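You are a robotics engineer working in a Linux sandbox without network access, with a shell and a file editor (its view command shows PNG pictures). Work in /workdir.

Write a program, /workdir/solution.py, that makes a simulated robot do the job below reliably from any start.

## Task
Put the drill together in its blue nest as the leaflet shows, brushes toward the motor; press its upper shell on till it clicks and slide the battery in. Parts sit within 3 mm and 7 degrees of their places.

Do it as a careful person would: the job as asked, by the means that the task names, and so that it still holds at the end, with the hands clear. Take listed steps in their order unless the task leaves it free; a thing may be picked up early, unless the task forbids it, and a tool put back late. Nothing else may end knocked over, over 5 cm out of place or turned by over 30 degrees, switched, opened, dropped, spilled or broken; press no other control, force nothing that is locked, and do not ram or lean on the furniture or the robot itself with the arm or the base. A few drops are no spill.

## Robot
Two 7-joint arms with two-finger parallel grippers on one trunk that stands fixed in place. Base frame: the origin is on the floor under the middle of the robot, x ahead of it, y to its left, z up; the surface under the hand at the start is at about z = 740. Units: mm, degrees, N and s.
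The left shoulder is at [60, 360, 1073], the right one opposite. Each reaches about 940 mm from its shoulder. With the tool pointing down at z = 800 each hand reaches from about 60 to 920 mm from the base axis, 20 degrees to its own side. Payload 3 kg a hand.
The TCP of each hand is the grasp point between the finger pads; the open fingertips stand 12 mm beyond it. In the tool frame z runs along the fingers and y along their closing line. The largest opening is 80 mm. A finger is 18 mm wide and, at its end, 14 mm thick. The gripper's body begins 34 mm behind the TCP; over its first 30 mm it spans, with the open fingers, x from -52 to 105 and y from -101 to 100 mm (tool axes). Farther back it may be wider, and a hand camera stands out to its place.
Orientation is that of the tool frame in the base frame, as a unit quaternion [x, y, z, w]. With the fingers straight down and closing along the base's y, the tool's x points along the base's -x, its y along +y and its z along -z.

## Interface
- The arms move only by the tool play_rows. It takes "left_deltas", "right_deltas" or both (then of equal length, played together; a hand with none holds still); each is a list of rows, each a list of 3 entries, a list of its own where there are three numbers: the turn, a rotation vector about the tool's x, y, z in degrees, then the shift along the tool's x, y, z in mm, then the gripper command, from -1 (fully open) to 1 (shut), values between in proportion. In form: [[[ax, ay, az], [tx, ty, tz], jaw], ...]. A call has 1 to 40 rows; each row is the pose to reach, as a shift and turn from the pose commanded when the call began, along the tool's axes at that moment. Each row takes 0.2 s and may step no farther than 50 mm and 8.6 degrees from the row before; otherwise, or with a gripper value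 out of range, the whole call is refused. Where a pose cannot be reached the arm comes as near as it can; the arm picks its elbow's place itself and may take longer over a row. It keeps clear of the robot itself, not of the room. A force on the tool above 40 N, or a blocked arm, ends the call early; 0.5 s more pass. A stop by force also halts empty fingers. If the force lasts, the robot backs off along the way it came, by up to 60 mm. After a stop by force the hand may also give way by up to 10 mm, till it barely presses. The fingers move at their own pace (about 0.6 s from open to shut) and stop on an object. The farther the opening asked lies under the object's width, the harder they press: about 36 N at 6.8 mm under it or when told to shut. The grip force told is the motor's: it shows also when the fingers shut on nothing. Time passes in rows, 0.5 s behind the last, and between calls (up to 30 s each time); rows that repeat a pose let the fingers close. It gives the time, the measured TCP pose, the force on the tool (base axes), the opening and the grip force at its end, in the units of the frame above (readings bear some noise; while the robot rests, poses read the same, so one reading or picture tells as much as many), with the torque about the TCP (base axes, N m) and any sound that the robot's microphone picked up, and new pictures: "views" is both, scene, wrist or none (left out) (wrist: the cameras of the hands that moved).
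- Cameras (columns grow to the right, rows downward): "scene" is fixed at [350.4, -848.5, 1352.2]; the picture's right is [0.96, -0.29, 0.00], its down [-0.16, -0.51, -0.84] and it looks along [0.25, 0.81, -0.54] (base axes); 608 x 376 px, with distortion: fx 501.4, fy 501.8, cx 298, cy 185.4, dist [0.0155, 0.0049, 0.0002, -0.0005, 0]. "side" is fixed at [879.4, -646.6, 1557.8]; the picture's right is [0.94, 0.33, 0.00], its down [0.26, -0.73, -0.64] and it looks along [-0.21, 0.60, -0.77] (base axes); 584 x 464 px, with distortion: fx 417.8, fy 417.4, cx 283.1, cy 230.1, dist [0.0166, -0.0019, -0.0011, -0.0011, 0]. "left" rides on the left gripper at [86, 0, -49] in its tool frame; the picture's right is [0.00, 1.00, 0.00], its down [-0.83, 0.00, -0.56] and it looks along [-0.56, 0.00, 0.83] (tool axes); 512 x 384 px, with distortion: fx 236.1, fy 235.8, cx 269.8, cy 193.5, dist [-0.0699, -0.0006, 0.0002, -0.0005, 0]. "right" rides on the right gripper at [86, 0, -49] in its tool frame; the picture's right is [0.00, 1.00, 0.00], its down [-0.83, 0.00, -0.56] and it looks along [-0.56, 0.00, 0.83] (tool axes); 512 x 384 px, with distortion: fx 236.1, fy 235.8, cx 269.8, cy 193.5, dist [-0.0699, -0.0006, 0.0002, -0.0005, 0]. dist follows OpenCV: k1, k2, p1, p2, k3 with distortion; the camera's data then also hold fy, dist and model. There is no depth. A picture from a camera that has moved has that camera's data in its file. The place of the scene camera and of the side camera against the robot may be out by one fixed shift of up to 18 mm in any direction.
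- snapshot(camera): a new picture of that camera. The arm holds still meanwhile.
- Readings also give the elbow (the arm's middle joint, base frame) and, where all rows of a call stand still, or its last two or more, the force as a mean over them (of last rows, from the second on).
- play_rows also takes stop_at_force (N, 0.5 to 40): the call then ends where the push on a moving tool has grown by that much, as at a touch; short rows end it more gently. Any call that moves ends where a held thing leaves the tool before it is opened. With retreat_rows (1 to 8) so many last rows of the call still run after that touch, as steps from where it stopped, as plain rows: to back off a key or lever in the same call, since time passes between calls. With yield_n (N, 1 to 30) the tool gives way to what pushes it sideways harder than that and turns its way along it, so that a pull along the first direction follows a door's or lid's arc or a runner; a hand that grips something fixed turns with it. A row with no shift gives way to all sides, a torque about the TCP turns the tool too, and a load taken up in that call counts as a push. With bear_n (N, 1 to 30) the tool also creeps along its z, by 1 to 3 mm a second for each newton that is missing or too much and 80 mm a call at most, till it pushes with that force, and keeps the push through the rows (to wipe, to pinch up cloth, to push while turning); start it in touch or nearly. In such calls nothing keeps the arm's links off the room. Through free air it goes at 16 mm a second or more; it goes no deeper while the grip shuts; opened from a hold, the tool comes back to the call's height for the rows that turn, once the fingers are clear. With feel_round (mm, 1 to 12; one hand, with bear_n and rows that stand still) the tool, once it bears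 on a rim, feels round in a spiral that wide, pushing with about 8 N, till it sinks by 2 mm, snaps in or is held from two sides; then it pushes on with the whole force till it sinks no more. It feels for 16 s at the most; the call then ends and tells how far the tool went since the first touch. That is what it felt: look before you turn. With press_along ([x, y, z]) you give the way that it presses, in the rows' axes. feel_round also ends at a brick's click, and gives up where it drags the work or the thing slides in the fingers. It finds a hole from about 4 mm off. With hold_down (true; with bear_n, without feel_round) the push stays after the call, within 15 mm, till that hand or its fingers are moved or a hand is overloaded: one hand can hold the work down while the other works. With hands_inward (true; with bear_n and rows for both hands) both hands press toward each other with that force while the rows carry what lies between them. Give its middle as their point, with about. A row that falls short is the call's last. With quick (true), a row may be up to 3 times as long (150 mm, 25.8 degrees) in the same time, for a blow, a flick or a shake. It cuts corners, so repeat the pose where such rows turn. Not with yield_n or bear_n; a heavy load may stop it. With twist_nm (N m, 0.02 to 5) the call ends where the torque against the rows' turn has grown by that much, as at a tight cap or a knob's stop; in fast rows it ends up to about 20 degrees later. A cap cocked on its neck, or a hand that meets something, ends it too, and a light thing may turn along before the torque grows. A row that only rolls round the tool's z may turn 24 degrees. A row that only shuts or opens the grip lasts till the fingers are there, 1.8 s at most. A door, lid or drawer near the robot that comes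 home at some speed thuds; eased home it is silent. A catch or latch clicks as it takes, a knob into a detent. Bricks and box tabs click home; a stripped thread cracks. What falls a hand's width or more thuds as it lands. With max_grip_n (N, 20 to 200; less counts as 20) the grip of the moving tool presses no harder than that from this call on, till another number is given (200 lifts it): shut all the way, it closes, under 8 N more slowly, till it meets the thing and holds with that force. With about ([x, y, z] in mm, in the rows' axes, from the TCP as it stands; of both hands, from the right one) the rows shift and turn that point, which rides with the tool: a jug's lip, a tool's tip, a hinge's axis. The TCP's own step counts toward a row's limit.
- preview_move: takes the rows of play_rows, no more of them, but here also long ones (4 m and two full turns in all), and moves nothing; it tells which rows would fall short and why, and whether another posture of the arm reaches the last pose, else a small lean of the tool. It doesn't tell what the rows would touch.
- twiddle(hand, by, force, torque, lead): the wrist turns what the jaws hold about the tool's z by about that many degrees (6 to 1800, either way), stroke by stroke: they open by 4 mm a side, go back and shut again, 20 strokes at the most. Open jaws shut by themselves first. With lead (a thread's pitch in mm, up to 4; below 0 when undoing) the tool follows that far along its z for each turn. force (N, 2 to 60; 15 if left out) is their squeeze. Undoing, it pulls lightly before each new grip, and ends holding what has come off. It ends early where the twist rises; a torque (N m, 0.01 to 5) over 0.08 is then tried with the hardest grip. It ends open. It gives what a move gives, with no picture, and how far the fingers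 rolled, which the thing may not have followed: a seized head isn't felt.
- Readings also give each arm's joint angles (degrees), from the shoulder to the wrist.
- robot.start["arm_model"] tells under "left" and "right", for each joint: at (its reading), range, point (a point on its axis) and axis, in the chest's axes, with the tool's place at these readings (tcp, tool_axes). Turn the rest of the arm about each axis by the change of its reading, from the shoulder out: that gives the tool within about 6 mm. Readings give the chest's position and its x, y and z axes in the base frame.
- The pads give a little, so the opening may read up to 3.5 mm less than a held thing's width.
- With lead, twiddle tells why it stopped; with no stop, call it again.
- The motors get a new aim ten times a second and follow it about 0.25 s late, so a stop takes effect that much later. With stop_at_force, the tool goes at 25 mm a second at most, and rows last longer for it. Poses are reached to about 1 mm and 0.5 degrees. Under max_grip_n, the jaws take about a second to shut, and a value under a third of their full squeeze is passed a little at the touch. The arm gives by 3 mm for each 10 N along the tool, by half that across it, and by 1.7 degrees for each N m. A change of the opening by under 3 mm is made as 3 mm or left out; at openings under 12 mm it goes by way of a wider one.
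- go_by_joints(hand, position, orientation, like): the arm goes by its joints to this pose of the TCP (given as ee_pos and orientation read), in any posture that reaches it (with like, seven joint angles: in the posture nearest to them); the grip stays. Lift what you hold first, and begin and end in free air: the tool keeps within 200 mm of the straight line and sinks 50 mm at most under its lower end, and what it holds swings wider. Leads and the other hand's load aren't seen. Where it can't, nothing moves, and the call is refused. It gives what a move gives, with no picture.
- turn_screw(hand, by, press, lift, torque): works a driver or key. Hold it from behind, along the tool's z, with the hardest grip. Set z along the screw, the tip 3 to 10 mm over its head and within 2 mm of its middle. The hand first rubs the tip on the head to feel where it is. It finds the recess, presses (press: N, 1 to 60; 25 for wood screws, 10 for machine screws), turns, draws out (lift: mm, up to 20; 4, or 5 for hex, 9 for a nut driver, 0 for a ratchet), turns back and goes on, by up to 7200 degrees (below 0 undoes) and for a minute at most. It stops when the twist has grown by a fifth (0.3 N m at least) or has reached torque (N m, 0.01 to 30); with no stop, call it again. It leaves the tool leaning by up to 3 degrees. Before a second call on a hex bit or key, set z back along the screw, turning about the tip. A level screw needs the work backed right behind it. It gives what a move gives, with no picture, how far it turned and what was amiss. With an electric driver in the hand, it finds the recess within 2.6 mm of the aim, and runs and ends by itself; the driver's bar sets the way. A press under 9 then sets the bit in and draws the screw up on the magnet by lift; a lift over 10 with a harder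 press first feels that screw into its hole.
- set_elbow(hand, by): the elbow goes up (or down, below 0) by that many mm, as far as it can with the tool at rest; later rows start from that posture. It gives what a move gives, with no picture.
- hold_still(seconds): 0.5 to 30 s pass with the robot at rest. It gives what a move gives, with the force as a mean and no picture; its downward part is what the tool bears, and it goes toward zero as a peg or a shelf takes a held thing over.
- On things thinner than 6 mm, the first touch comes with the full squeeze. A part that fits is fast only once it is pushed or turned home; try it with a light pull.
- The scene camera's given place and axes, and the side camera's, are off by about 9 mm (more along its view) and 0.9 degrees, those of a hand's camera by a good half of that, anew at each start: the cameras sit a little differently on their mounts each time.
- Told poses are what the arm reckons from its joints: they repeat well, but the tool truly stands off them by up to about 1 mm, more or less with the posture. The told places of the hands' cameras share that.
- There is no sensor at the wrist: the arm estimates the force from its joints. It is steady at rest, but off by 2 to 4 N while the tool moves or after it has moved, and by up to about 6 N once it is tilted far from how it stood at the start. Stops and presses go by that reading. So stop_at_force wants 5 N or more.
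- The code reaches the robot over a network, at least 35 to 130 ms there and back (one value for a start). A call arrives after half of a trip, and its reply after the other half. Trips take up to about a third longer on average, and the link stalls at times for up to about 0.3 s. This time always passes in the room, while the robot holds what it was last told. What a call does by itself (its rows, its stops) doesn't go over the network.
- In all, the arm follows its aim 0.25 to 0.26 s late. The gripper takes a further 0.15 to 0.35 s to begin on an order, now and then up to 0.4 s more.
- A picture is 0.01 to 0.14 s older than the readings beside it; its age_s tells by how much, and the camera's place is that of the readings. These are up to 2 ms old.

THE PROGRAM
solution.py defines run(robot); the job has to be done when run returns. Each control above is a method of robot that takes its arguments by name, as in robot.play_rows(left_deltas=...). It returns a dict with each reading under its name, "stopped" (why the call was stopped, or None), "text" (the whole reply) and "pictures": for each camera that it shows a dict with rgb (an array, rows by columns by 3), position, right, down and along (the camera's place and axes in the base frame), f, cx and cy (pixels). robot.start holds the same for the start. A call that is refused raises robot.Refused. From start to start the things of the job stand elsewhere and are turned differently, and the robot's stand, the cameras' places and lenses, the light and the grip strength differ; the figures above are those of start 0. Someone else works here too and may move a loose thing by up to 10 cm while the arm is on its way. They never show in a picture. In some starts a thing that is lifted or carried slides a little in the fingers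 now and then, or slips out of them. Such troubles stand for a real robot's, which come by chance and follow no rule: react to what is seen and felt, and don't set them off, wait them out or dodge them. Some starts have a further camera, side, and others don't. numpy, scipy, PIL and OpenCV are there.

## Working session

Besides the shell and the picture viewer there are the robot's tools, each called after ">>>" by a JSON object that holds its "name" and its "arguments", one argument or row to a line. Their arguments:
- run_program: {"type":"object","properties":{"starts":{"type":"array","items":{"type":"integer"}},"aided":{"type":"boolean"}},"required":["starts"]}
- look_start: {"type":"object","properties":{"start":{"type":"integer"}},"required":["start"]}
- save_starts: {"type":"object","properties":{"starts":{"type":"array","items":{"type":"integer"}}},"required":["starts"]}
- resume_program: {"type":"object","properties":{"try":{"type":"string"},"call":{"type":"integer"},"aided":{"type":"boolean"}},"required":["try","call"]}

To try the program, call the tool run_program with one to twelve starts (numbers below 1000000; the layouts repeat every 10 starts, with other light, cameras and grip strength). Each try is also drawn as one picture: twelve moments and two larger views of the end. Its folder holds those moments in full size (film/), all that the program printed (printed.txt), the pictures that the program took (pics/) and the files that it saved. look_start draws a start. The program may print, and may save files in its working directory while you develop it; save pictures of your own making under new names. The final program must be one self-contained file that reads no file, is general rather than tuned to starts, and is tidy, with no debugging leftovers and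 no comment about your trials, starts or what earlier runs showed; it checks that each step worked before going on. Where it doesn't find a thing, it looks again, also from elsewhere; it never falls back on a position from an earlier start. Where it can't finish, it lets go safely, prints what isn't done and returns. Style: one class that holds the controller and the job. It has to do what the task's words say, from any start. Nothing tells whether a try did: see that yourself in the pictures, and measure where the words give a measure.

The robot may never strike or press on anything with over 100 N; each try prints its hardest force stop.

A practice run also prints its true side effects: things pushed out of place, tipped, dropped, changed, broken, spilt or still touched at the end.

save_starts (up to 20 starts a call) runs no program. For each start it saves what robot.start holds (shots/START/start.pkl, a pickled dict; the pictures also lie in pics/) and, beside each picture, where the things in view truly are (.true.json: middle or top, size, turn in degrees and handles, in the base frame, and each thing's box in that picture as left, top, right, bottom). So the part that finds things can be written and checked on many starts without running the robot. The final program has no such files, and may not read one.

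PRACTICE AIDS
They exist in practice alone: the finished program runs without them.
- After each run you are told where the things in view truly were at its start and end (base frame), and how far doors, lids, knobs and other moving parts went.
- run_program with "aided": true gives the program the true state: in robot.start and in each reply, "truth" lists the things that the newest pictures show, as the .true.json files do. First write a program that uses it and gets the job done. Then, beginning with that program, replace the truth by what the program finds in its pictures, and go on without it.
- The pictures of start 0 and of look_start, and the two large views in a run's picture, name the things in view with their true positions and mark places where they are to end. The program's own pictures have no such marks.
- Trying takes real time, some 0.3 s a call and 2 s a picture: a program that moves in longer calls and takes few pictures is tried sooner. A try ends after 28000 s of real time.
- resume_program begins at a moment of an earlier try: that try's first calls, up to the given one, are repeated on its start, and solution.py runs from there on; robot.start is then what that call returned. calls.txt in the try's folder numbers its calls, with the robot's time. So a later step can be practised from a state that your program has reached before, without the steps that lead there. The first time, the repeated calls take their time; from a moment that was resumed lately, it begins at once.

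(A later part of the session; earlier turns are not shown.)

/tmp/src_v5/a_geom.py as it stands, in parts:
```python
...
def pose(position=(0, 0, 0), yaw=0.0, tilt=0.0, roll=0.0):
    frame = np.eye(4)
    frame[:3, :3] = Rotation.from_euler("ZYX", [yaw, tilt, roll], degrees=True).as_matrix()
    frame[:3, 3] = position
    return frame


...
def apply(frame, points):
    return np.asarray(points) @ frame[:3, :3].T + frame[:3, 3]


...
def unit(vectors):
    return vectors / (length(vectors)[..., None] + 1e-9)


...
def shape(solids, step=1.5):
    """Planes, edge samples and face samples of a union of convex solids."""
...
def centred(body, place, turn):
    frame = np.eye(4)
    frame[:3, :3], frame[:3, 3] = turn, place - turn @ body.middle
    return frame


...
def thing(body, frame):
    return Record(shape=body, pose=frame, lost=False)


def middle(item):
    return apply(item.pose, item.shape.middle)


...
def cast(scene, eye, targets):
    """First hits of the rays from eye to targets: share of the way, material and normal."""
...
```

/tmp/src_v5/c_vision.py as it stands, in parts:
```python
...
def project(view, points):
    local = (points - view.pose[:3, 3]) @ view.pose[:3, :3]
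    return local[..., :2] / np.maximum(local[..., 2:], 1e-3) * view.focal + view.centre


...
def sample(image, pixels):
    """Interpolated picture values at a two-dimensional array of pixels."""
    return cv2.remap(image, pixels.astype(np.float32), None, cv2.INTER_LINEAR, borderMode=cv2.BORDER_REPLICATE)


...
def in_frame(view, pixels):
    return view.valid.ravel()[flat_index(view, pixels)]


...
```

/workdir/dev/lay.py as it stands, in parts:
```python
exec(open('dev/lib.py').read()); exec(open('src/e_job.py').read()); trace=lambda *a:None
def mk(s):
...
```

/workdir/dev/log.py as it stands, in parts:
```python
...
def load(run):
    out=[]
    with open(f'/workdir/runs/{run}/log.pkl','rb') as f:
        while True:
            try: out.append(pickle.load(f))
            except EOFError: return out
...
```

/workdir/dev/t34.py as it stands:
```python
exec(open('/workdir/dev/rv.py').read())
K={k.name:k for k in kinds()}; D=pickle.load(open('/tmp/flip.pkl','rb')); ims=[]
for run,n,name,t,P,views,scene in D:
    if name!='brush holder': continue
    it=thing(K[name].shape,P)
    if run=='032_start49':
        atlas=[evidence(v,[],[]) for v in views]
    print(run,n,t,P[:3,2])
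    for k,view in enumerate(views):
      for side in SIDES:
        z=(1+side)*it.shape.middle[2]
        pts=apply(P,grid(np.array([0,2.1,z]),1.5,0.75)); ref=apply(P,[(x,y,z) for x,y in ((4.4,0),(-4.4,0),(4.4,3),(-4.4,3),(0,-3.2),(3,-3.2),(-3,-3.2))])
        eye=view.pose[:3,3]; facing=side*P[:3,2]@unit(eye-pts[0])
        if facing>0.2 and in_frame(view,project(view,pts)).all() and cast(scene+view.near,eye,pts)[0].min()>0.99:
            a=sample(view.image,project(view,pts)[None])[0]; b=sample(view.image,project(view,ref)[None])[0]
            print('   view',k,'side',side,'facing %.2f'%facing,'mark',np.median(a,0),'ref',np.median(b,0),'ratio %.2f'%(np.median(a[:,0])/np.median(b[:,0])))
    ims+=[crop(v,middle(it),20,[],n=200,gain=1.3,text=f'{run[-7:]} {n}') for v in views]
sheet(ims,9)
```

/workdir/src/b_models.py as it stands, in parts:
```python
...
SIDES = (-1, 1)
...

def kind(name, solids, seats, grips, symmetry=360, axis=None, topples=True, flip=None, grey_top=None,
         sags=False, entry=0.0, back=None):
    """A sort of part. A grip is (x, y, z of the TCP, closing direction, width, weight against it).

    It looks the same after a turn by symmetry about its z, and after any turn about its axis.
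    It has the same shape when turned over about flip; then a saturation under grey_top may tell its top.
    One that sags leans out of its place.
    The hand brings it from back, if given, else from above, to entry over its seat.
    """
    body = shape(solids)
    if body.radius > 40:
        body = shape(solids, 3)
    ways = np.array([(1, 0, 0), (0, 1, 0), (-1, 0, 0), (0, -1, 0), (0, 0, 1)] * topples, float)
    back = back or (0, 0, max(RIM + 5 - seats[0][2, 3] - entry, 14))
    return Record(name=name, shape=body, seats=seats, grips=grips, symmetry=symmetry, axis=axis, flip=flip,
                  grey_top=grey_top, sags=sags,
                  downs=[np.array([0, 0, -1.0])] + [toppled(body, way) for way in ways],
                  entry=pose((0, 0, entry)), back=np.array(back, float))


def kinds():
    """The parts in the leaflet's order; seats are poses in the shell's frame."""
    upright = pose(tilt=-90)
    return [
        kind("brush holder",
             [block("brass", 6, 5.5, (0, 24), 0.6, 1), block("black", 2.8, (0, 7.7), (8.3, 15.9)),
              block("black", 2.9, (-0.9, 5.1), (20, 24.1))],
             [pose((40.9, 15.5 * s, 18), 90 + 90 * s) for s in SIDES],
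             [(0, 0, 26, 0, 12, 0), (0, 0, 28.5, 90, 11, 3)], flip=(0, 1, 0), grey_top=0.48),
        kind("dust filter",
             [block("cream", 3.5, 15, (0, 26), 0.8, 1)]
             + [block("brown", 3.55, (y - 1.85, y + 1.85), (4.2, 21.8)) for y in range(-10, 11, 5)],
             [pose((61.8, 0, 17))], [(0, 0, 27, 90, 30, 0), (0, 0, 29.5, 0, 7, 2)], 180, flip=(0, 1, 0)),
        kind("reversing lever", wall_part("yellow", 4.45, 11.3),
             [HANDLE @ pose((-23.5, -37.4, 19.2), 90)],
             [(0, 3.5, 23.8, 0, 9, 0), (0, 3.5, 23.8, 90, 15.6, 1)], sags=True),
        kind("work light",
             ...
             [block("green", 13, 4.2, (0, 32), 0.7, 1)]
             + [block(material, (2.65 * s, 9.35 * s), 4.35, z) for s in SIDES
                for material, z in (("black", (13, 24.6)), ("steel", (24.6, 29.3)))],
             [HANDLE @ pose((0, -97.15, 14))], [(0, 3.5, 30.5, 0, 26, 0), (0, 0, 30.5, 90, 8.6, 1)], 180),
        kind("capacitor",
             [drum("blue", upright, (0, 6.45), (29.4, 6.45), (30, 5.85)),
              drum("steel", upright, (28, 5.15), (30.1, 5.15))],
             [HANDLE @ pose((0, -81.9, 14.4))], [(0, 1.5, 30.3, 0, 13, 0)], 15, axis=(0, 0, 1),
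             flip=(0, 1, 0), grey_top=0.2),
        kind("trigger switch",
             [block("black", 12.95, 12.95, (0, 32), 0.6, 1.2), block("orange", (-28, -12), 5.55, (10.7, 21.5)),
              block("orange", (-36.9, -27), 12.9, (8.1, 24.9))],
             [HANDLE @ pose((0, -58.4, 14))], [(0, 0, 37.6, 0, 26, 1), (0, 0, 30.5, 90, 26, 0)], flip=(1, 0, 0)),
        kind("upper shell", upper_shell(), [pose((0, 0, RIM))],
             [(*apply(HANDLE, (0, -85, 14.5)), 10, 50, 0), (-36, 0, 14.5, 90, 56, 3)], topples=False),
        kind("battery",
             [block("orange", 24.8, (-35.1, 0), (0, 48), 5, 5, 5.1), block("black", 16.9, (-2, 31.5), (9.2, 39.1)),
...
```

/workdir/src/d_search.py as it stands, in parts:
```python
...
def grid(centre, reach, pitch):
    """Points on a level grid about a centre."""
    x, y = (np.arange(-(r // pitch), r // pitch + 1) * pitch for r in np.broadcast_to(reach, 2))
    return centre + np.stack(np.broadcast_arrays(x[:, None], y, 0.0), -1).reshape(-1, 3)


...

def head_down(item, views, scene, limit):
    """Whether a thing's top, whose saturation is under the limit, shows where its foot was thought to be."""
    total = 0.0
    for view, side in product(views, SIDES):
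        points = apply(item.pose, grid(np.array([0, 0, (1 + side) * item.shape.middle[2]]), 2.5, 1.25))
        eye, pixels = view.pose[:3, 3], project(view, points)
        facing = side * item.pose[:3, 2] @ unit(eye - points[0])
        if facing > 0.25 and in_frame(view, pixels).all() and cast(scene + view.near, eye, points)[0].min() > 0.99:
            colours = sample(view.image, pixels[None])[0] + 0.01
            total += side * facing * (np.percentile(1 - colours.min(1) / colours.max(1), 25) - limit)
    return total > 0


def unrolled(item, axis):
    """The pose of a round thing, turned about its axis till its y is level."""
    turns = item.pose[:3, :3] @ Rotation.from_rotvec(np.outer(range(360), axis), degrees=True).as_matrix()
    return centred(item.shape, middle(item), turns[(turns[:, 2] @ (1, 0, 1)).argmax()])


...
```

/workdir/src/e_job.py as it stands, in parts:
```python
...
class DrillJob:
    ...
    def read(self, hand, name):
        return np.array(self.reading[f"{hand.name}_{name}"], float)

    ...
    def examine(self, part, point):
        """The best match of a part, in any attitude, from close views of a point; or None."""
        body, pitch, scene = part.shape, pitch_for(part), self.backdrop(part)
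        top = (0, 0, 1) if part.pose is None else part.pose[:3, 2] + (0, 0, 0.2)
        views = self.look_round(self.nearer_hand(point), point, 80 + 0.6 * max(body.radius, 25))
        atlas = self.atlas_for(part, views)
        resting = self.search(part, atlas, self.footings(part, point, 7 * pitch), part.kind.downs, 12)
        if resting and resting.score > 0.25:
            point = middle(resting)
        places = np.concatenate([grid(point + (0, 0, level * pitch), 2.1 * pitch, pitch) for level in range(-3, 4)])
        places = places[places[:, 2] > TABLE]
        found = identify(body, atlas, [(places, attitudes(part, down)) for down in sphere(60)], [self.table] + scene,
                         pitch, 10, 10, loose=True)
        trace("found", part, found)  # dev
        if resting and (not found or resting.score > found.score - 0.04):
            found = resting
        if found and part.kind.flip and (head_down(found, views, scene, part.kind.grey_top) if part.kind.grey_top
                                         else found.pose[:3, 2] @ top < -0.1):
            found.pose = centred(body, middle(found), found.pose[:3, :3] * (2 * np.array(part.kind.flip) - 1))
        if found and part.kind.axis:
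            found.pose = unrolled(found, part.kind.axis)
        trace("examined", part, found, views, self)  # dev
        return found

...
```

View /workdir/pics/m.png

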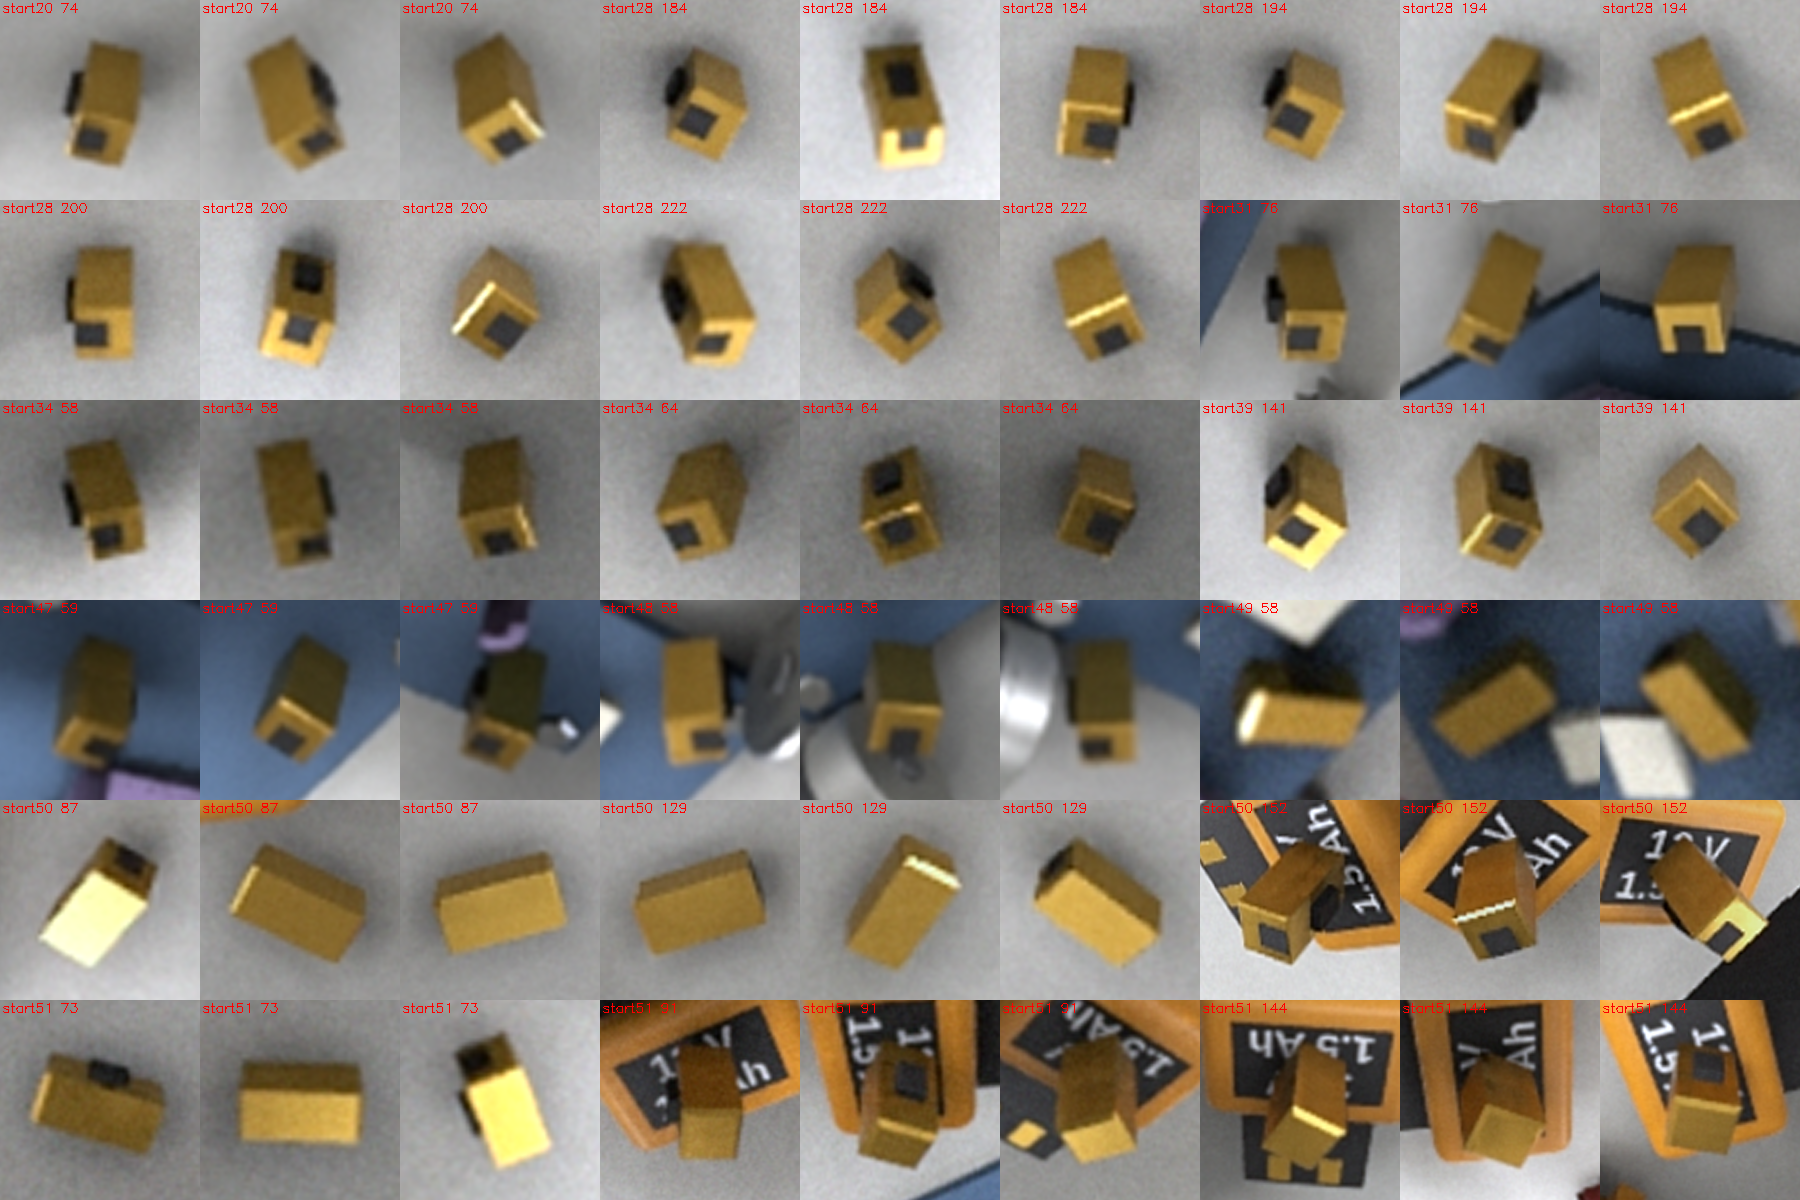

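```bash
cd /workdir; export OMP_NUM_THREADS=1 OPENBLAS_NUM_THREADS=1
sed -e "s/name!='brush holder'/name!='capacitor' or n in range(433,470) and '46' in run or n>563/" -e "s/'ratio %.2f'%(np.median(a\[:,0\])\/np.median(b\[:,0\]))/'R\/B %.2f'%(np.median(a[:,0])\/np.median(a[:,2]))/" -e "s/np.array(\[0,2.1,z\])/np.array([0,1.5,z])/" dev/t34.py > /tmp/t35.py; python3 /tmp/t35.py
```

```text
030_start34 321 ([617.0, 28.0, 747.0], -106.0, 90) [ 0.96 -0.28  0.01]
   view 0 side 1 facing 0.55 mark [0.31 0.31 0.3 ] ref [0.32 0.34 0.34] R/B 1.05
   view 1 side -1 facing 0.35 mark [0.22 0.26 0.43] ref [0.23 0.29 0.49] R/B 0.50
030_start34 336 ([521.0, 60.0, 746.0], -108.0, 90) [ 0.95 -0.31  0.01]
   view 0 side 1 facing 0.33 mark [0.32 0.32 0.32] ref [0.36 0.36 0.36] R/B 1.01
   view 1 side 1 facing 0.24 mark [0.45 0.45 0.44] ref [0.46 0.47 0.5 ] R/B 1.03
   view 2 side -1 facing 0.29 mark [0.26 0.28 0.38] ref [0.31 0.33 0.55] R/B 0.68
030_start34 356 ([485.0, -123.0, 803.0], -98.0, 0) [ 0. -0.  1.]
   view 0 side 1 facing 0.77 mark [0.38 0.38 0.37] ref [0.37 0.38 0.4 ] R/B 1.04
   view 1 side 1 facing 0.81 mark [0.71 0.71 0.71] ref [0.62 0.65 0.73] R/B 0.99
   view 2 side 1 facing 0.80 mark [0.34 0.33 0.33] ref [0.33 0.34 0.37] R/B 1.03
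030_start39 523 ([639.0, -168.0, 761.0], -127.0, 0) [0. 0. 1.]
   view 0 side 1 facing 0.71 mark [1.4  1.44 1.59] ref [1.27 1.32 1.5 ] R/B 0.88
   view 1 side 1 facing 0.86 mark [0.61 0.6  0.58] ref [0.57 0.6  0.69] R/B 1.05
   view 2 side 1 facing 0.70 mark [0.86 0.86 0.84] ref [0.79 0.81 0.87] R/B 1.02
031_start44 345 ([751.0, 135.0, 747.0], 173.0, 90) [0.11 0.99 0.01]
   view 1 side 1 facing 0.27 mark [0.43 0.42 0.42] ref [0.38 0.39 0.41] R/B 1.01
   view 2 side -1 facing 0.43 mark [0.26 0.35 0.66] ref [0.29 0.38 0.7 ] R/B 0.40
031_start44 366 ([485.0, -123.0, 803.0], 162.0, 0) [0. 0. 1.]
   view 0 side 1 facing 0.67 mark [1.28 1.3  1.3 ] ref [1.02 1.05 1.15] R/B 0.98
   view 1 side 1 facing 0.79 mark [0.53 0.53 0.52] ref [0.53 0.54 0.59] R/B 1.03
   view 2 side 1 facing 0.82 mark [0.64 0.64 0.62] ref [0.64 0.64 0.68] R/B 1.03
032_start46 425 ([670.0, -92.0, 756.0], -140.0, 86) [-0.68  0.7   0.21]
032_start46 429 ([670.0, -92.0, 756.0], -140.0, 86) [-0.71  0.7   0.07]
   view 0 side 1 facing 0.35 mark [0.2  0.17 0.22] ref [0.19 0.17 0.22] R/B 0.94
032_start46 473 ([670.0, -92.0, 756.0], -140.0, 86) [-0.71  0.69  0.09]
   view 0 side 1 facing 0.38 mark [0.21 0.17 0.21] ref [0.17 0.14 0.19] R/B 1.00
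032_start47 428 ([733.0, 204.0, 747.0], 47.0, 90) [-0.95  0.32  0.  ]
   view 0 side -1 facing 0.52 mark [0.42 0.44 0.48] ref [0.2  0.26 0.48] R/B 0.88
032_start47 448 ([556.0, -228.0, 803.0], -125.0, 0) [-0.  0.  1.]
   view 0 side 1 facing 0.76 mark [0.39 0.38 0.37] ref [0.39 0.39 0.41] R/B 1.06
   view 1 side 1 facing 0.75 mark [0.45 0.45 0.44] ref [0.44 0.45 0.49] R/B 1.01
   view 2 side 1 facing 0.76 mark [0.35 0.35 0.34] ref [0.34 0.34 0.43] R/B 1.03
032_start48 551 ([1042.0, 280.0, 746.0], -175.0, 90) [ 0.03 -1.    0.03]
   view 2 side 1 facing 0.34 mark [0.39 0.39 0.41] ref [0.41 0.41 0.44] R/B 0.95
032_start48 555 ([1042.0, 280.0, 746.0], -175.0, 90) [-0.14  0.99  0.03]
   view 2 side -1 facing 0.23 mark [0.4  0.4  0.39] ref [0.39 0.4  0.43] R/B 1.02
032_start48 559 ([1042.0, 280.0, 746.0], -175.0, 90) [-0.81 -0.58  0.  ]
   view 1 side 1 facing 0.77 mark [0.14 0.2  0.4 ] ref [0.23 0.34 0.63] R/B 0.34
   view 2 side 1 facing 0.84 mark [0.15 0.21 0.4 ] ref [0.24 0.35 0.63] R/B 0.38
032_start48 563 ([1042.0, 280.0, 746.0], -175.0, 90) [ 0.09 -1.   -0.01]
   view 2 side 1 facing 0.28 mark [0.4  0.41 0.41] ref [0.4  0.41 0.44] R/B 0.97
```

View /workdir/pics/m.png

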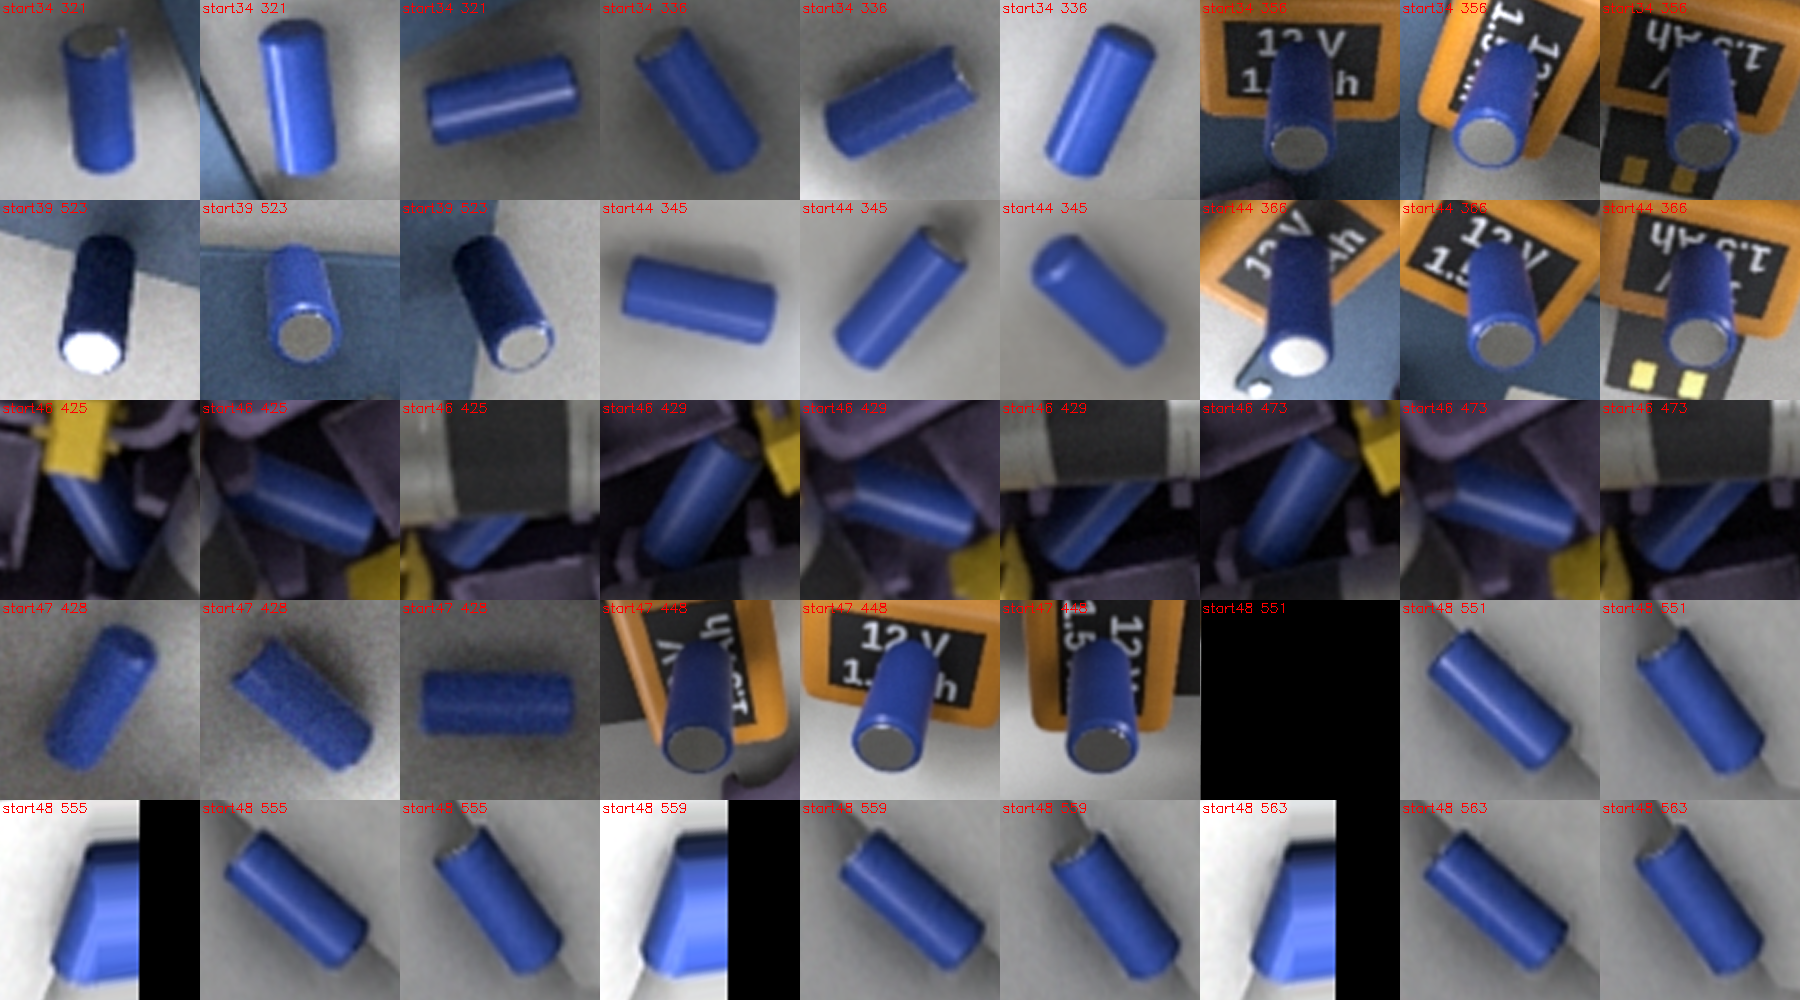

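```bash
cd /workdir; export OMP_NUM_THREADS=1 OPENBLAS_NUM_THREADS=1; cp -r src /tmp/src_v6
python3 - <<'E'
import re
def sub(f,a,b):
    s=open(f).read(); assert s.count(a)==1,(f,a,s.count(a)); open(f,'w').write(s.replace(a,b))
s=open('src/d_search.py').read()
old=s[s.index('def head_down'):s.index('def unrolled')]
sub('src/d_search.py',old,'''def top_sign(item, views, scene, mark):
    """How strongly the mark on a thing's top shows at that end (above 0) rather than at its foot."""
    inner = grid(np.array([0, 2, 0]), 1.5, 0.75)
    outer = np.array([(0, -3.2, 0)] + [(x * s, y, 0) for x, y in ((4.4, 0), (4.4, 3), (3, -3.2)) for s in SIDES])
    total = 0.0
    for view, side in product(views, SIDES):
        end, eye = item.pose @ pose((0, 0, (1 + side) * item.shape.middle[2])), view.pose[:3, 3]
        facing, points = side * end[:3, 2] @ unit(eye - end[:3, 3]), apply(end, inner)
        if (facing > 0.2 and in_frame(view, project(view, points)).all()
                and cast(scene + view.near, eye, points)[0].min() > 0.99):
            colours = (sample(view.image, project(view, apply(end, spots))[None])[0] for spots in (inner, outer))
            total += side * facing * np.clip(mark(*(np.median(patch, 0) + 0.01 for patch in colours)), -0.3, 0.3)
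    return total


''')
sub('src/b_models.py','''def kind(name, solids, seats, grips, symmetry=360, axis=None, topples=True, flip=None, grey_top=None,
''','''def dark_square(inner, outer):
    """From the colours of an end's middle and rim: above 0 if it is the top of a brush holder."""
    return 0.72 - inner[0] / outer[0]


def metal_cap(inner, _):
    """From the colour of an end's middle: above 0 if it is the top of the capacitor."""
    return inner[0] / inner[2] - 0.8


def kind(name, solids, seats, grips, symmetry=360, axis=None, topples=True, flip=None, mark=None,
''')
sub('src/b_models.py','then a saturation under grey_top may tell its top.','then a mark may tell its top.')
sub('src/b_models.py','grey_top=grey_top, sags=sags,','mark=mark, sags=sags,')
sub('src/b_models.py','grey_top=0.48','mark=dark_square')
sub('src/b_models.py','grey_top=0.2','mark=metal_cap')
sub('src/e_job.py','''        if found and part.kind.flip and (head_down(found, views, scene, part.kind.grey_top) if part.kind.grey_top
                                         else found.pose[:3, 2] @ top < -0.1):
            found.pose = centred(body, middle(found), found.pose[:3, :3] * (2 * np.array(part.kind.flip) - 1))
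''','''        if found and part.kind.flip:
            sign = top_sign(found, views, scene, part.kind.mark) if part.kind.mark else 0
            if sign + 0.03 * (found.pose[:3, 2] @ top + 0.1) < 0:
                found.pose = centred(body, middle(found), found.pose[:3, :3] * (2 * np.array(part.kind.flip) - 1))
''')
E
cat > dev/t35.py <<'E'
exec(open('/workdir/dev/rv.py').read())
K={k.name:k for k in kinds()}; D=pickle.load(open('/tmp/flip.pkl','rb'))
for run,n,name,t,P,views,scene in D:
    if n>450 and ('46' in run or '48' in run): continue
    print(run,n,name,t,P[:3,2],'%.2f'%top_sign(thing(K[name].shape,P),views,scene,K[name].mark))
E
python3 dev/t35.py; grep -E "PLAN|Setback|EXAMINED|INJECT" runs/032_start51/trace.txt | cut -c1-200 | head -30; cat dev/t26.py
```

```text
026_start20 74 brush holder ([457.0, 59.0, 752.0], 148.0, 0) [-0. -0.  1.] 0.62
026_start28 184 brush holder ([605.0, 201.0, 752.0], -16.0, 0) [0. 0. 1.] 0.00
026_start28 194 brush holder ([605.0, 201.0, 752.0], -16.0, 0) [ 0. -0. -1.] 0.00
026_start28 200 brush holder ([605.0, 201.0, 752.0], -16.0, 0) [-0. -0.  1.] 0.00
026_start28 222 brush holder ([605.0, 201.0, 752.0], -16.0, 0) [-0.  0.  1.] 0.00
029_start31 76 brush holder ([806.0, -92.0, 752.0], 108.0, 0) [0. 0. 1.] 0.64
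030_start34 58 brush holder ([470.0, 61.0, 752.0], 152.0, 0) [-0.  0. -1.] -0.63
030_start34 64 brush holder ([470.0, 61.0, 752.0], 152.0, 0) [0. 0. 1.] 0.74
030_start34 321 capacitor ([617.0, 28.0, 747.0], -106.0, 90) [ 0.96 -0.28  0.01] 0.23
030_start34 336 capacitor ([521.0, 60.0, 746.0], -108.0, 90) [ 0.95 -0.31  0.01] 0.16
030_start34 356 capacitor ([485.0, -123.0, 803.0], -98.0, 0) [ 0. -0.  1.] 0.52
030_start39 141 brush holder ([662.0, 237.0, 752.0], 33.0, 0) [-0.  0.  1.] 0.74
030_start39 523 capacitor ([639.0, -168.0, 761.0], -127.0, 0) [0. 0. 1.] 0.42
031_start44 345 capacitor ([751.0, 135.0, 747.0], 173.0, 90) [0.11 0.99 0.01] 0.19
031_start44 366 capacitor ([485.0, -123.0, 803.0], 162.0, 0) [0. 0. 1.] 0.50
032_start46 425 capacitor ([670.0, -92.0, 756.0], -140.0, 86) [-0.68  0.7   0.21] 0.00
032_start46 429 capacitor ([670.0, -92.0, 756.0], -140.0, 86) [-0.71  0.7   0.07] 0.06
032_start46 433 capacitor ([670.0, -92.0, 756.0], -140.0, 86) [-0.71  0.69  0.09] 0.07
032_start46 437 capacitor ([670.0, -92.0, 756.0], -140.0, 86) [-0.72  0.69  0.08] 0.06
032_start46 441 capacitor ([670.0, -92.0, 756.0], -140.0, 86) [-0.72  0.69  0.08] 0.07
032_start46 445 capacitor ([670.0, -92.0, 756.0], -140.0, 86) [-0.72  0.69  0.06] 0.06
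032_start46 449 capacitor ([670.0, -92.0, 756.0], -140.0, 86) [ 0.72 -0.69 -0.09] -0.02
032_start47 59 brush holder ([531.0, -45.0, 758.0], 1.0, 0) [ 0. -0.  1.] 0.57
032_start47 428 capacitor ([733.0, 204.0, 747.0], 47.0, 90) [-0.95  0.32  0.  ] -0.06
032_start47 448 capacitor ([556.0, -228.0, 803.0], -125.0, 0) [-0.  0.  1.] 0.52
032_start48 58 brush holder ([718.0, 59.0, 758.0], -48.0, 0) [-0. -0.  1.] 0.63
032_start49 58 brush holder ([718.0, 15.0, 752.0], -13.0, 90) [0.71 0.7  0.  ] 0.17
032_start50 87 brush holder ([440.0, -91.0, 747.0], 0.0, 90) [0.01 1.   0.  ] 0.19
032_start50 129 brush holder ([458.0, 59.0, 747.0], 0.0, 90) [0.01 1.   0.  ] 0.21
032_start50 152 brush holder ([324.0, -79.0, 800.0], -1.0, 0) [-0. -0.  1.] 0.57
032_start51 73 brush holder ([480.0, -20.0, 746.0], -6.0, 90) [-0.28 -0.96 -0.  ] -0.16
032_start51 91 brush holder ([569.0, -312.0, 800.0], -62.0, 180) [ 0. -0. -1.] 0.60
032_start51 144 brush holder ([530.0, 112.0, 800.0], -62.0, 180) [-0.  0. -1.] 0.61
#46 PLAN brush holder right cost 1 at [661 97 766 177 0 -0] w 12 25   cpu 121 t 135
#52 INJECT brush holder row 9 [717 21 832]
Setback: the brush holder slipped out of the fingers.
#58 EXAMINED brush holder [735 38 746] up [-1.00 -0.00 0.00] yaw 33 score 0.68 truth [([714.0, 54.0, 752.0], 149.0, 0)] cpu 136
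#59 PLAN brush holder right cost 22 at [734 39 759 163 24 -0] w 24 30  to [479 -20 759 163 24 0] cpu 144 t 171
#73 EXAMINED brush holder [481 -20 746] up [0.00 -1.00 -0.00] yaw 162 score 0.83 truth [([480.0, -20.0, 746.0], -6.0, 90), ([714.0, 54.0, 752.0], 149.0, 0)] cpu 155
#74 PLAN brush holder right cost 14 at [480 -23 756 72 -12 0] w 12 25 battery to [566 -303 803 117 78 0] cpu 156 t 230
#91 EXAMINED brush holder [570 -312 800] up [-0.00 -0.00 -1.00] yaw -61 score 0.31 truth [([569.0, -312.0, 800.0], -62.0, 180), ([714.0, 54.0, 752.0], 149.0, 0)] cpu 170
#92 PLAN battery right cost 15 at [571 -312 775 -33 50 0] w 50 63  to [533 111 775 -33 50 -0] cpu 188 t 299
Setback: there is no way to take the brush holder.
#144 EXAMINED brush holder [533 113 800] up [0.00 -0.00 -1.00] yaw 117 score 0.17 truth [([530.0, 112.0, 800.0], -62.0, 180), ([714.0, 54.0, 752.0], 149.0, 0)] cpu 239
#150 EXAMINED brush holder [602 -568 741] up [0.94 0.17 -0.28] yaw 60 score 0.12 truth [([530.0, 112.0, 800.0], -62.0, 180), ([714.0, 54.0, 752.0], 149.0, 0)] cpu 264
#153 PLAN battery left cost 14 at [533 111 775 -33 50 -0] w 50 63  to [431 107 775 -123 50 0] cpu 284 t 568
#165 PLAN battery left cost 0 at [431 107 772 -123 0 0] w 50 63  to [431 107 772 -123 0 0] cpu 308 t 595
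Setback: the fingers met something on the way to the battery.
#171 PLAN battery right cost 0 at [433 106 772 56 -0 -0] w 50 63  to [431 107 772 56 0 0] cpu 331 t 654
Setback: the fingers met something on the way to the battery.
#177 PLAN battery left cost 3 at [433 107 773 -124 12 0] w 50 63  to [431 107 774 -124 12 0] cpu 354 t 692
Setback: the fingers met something on the way to the battery.
#183 PLAN battery right cost 3 at [433 106 774 56 -12 -0] w 50 63  to [431 107 774 56 -12 0] cpu 376 t 731
Setback: the fingers met something on the way to the battery.
#189 PLAN battery left cost 4 at [433 107 772 56 0 -0] w 50 63  to [431 107 772 56 0 0] cpu 397 t 767
Setback: the fingers met something on the way to the battery.
#195 PLAN battery right cost 5 at [434 108 774 56 12 -0] w 50 63  to [431 107 774 56 12 -0] cpu 421 t 805
Setback: the fingers met something on the way to the battery.
#201 PLAN battery left cost 5 at [433 107 773 -124 -12 0] w 50 63  to [431 107 774 -124 -12 0] cpu 451 t 850
Setback: the fingers met something on the way to the battery.
#207 PLAN battery right cost 5 at [434 107 772 236 -0 0] w 50 63  to [431 107 772 236 0 0] cpu 475 t 890
Setback: the fingers met something on the way to the battery.
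# plans for the logged drop outcomes
exec(open('dev/cases.py').read()); trace=lambda *a:None
src=open('dev/t23.py').read(); exec(src[src.index('def plan_chain'):src.index('if __name__==\'__main__\'')])
import os
fit=pickle.load(open('/tmp/fit26.pkl','rb')) if os.path.exists('/tmp/fit26.pkl') else {}
for i,c in enumerate(cases()):
    if (sys.argv[1] in '01' and i%2!=int(sys.argv[1])) or (sys.argv[1] not in '01' and c['tag'] not in sys.argv[1:]): continue
    job=c['job']; p=c['part']; t=c['truth']; job.plate.shape=nest_plate(); job.in_reach=lambda plan:True; job.reading=reply(job.L,0)
    for q in job.parts:
        q.failed=[]; q.home=False; q.tries=0
        if q.lost: q.pose=None
    f='/tmp/fit26_%s.pkl'%c['tag']
    if not os.path.exists(f):
        views=[view_at(job,n) for n in c['closeN']]; job.look_round=lambda *a:views
        it=job.examine(p,np.array(t['centre'],float)+(2,-2,1))
        if not it: print(c['tag'],'unseen'); continue
        pickle.dump((it.pose,it.score),open(f,'wb'))
    p.pose,score=pickle.load(open(f,'rb')); p.lost=False; t1=time.time()
    local=apply(inverse(job.shell.pose),middle(p))
    print(c['tag'],p.kind.name[:6],_f(local,0),'t%d'%t['tilt'],'fit e%.0f t%.0f s%.2f'%(length(middle(p)-t['centre']),np.degrees(np.arccos(np.clip(p.pose[2,2],-1,1))),score),'gap %.0f'%distance(p,[job.shell],30),'|',plan_chain(job,p),'%.0fs'%(time.time()-t1),flush=True)
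```

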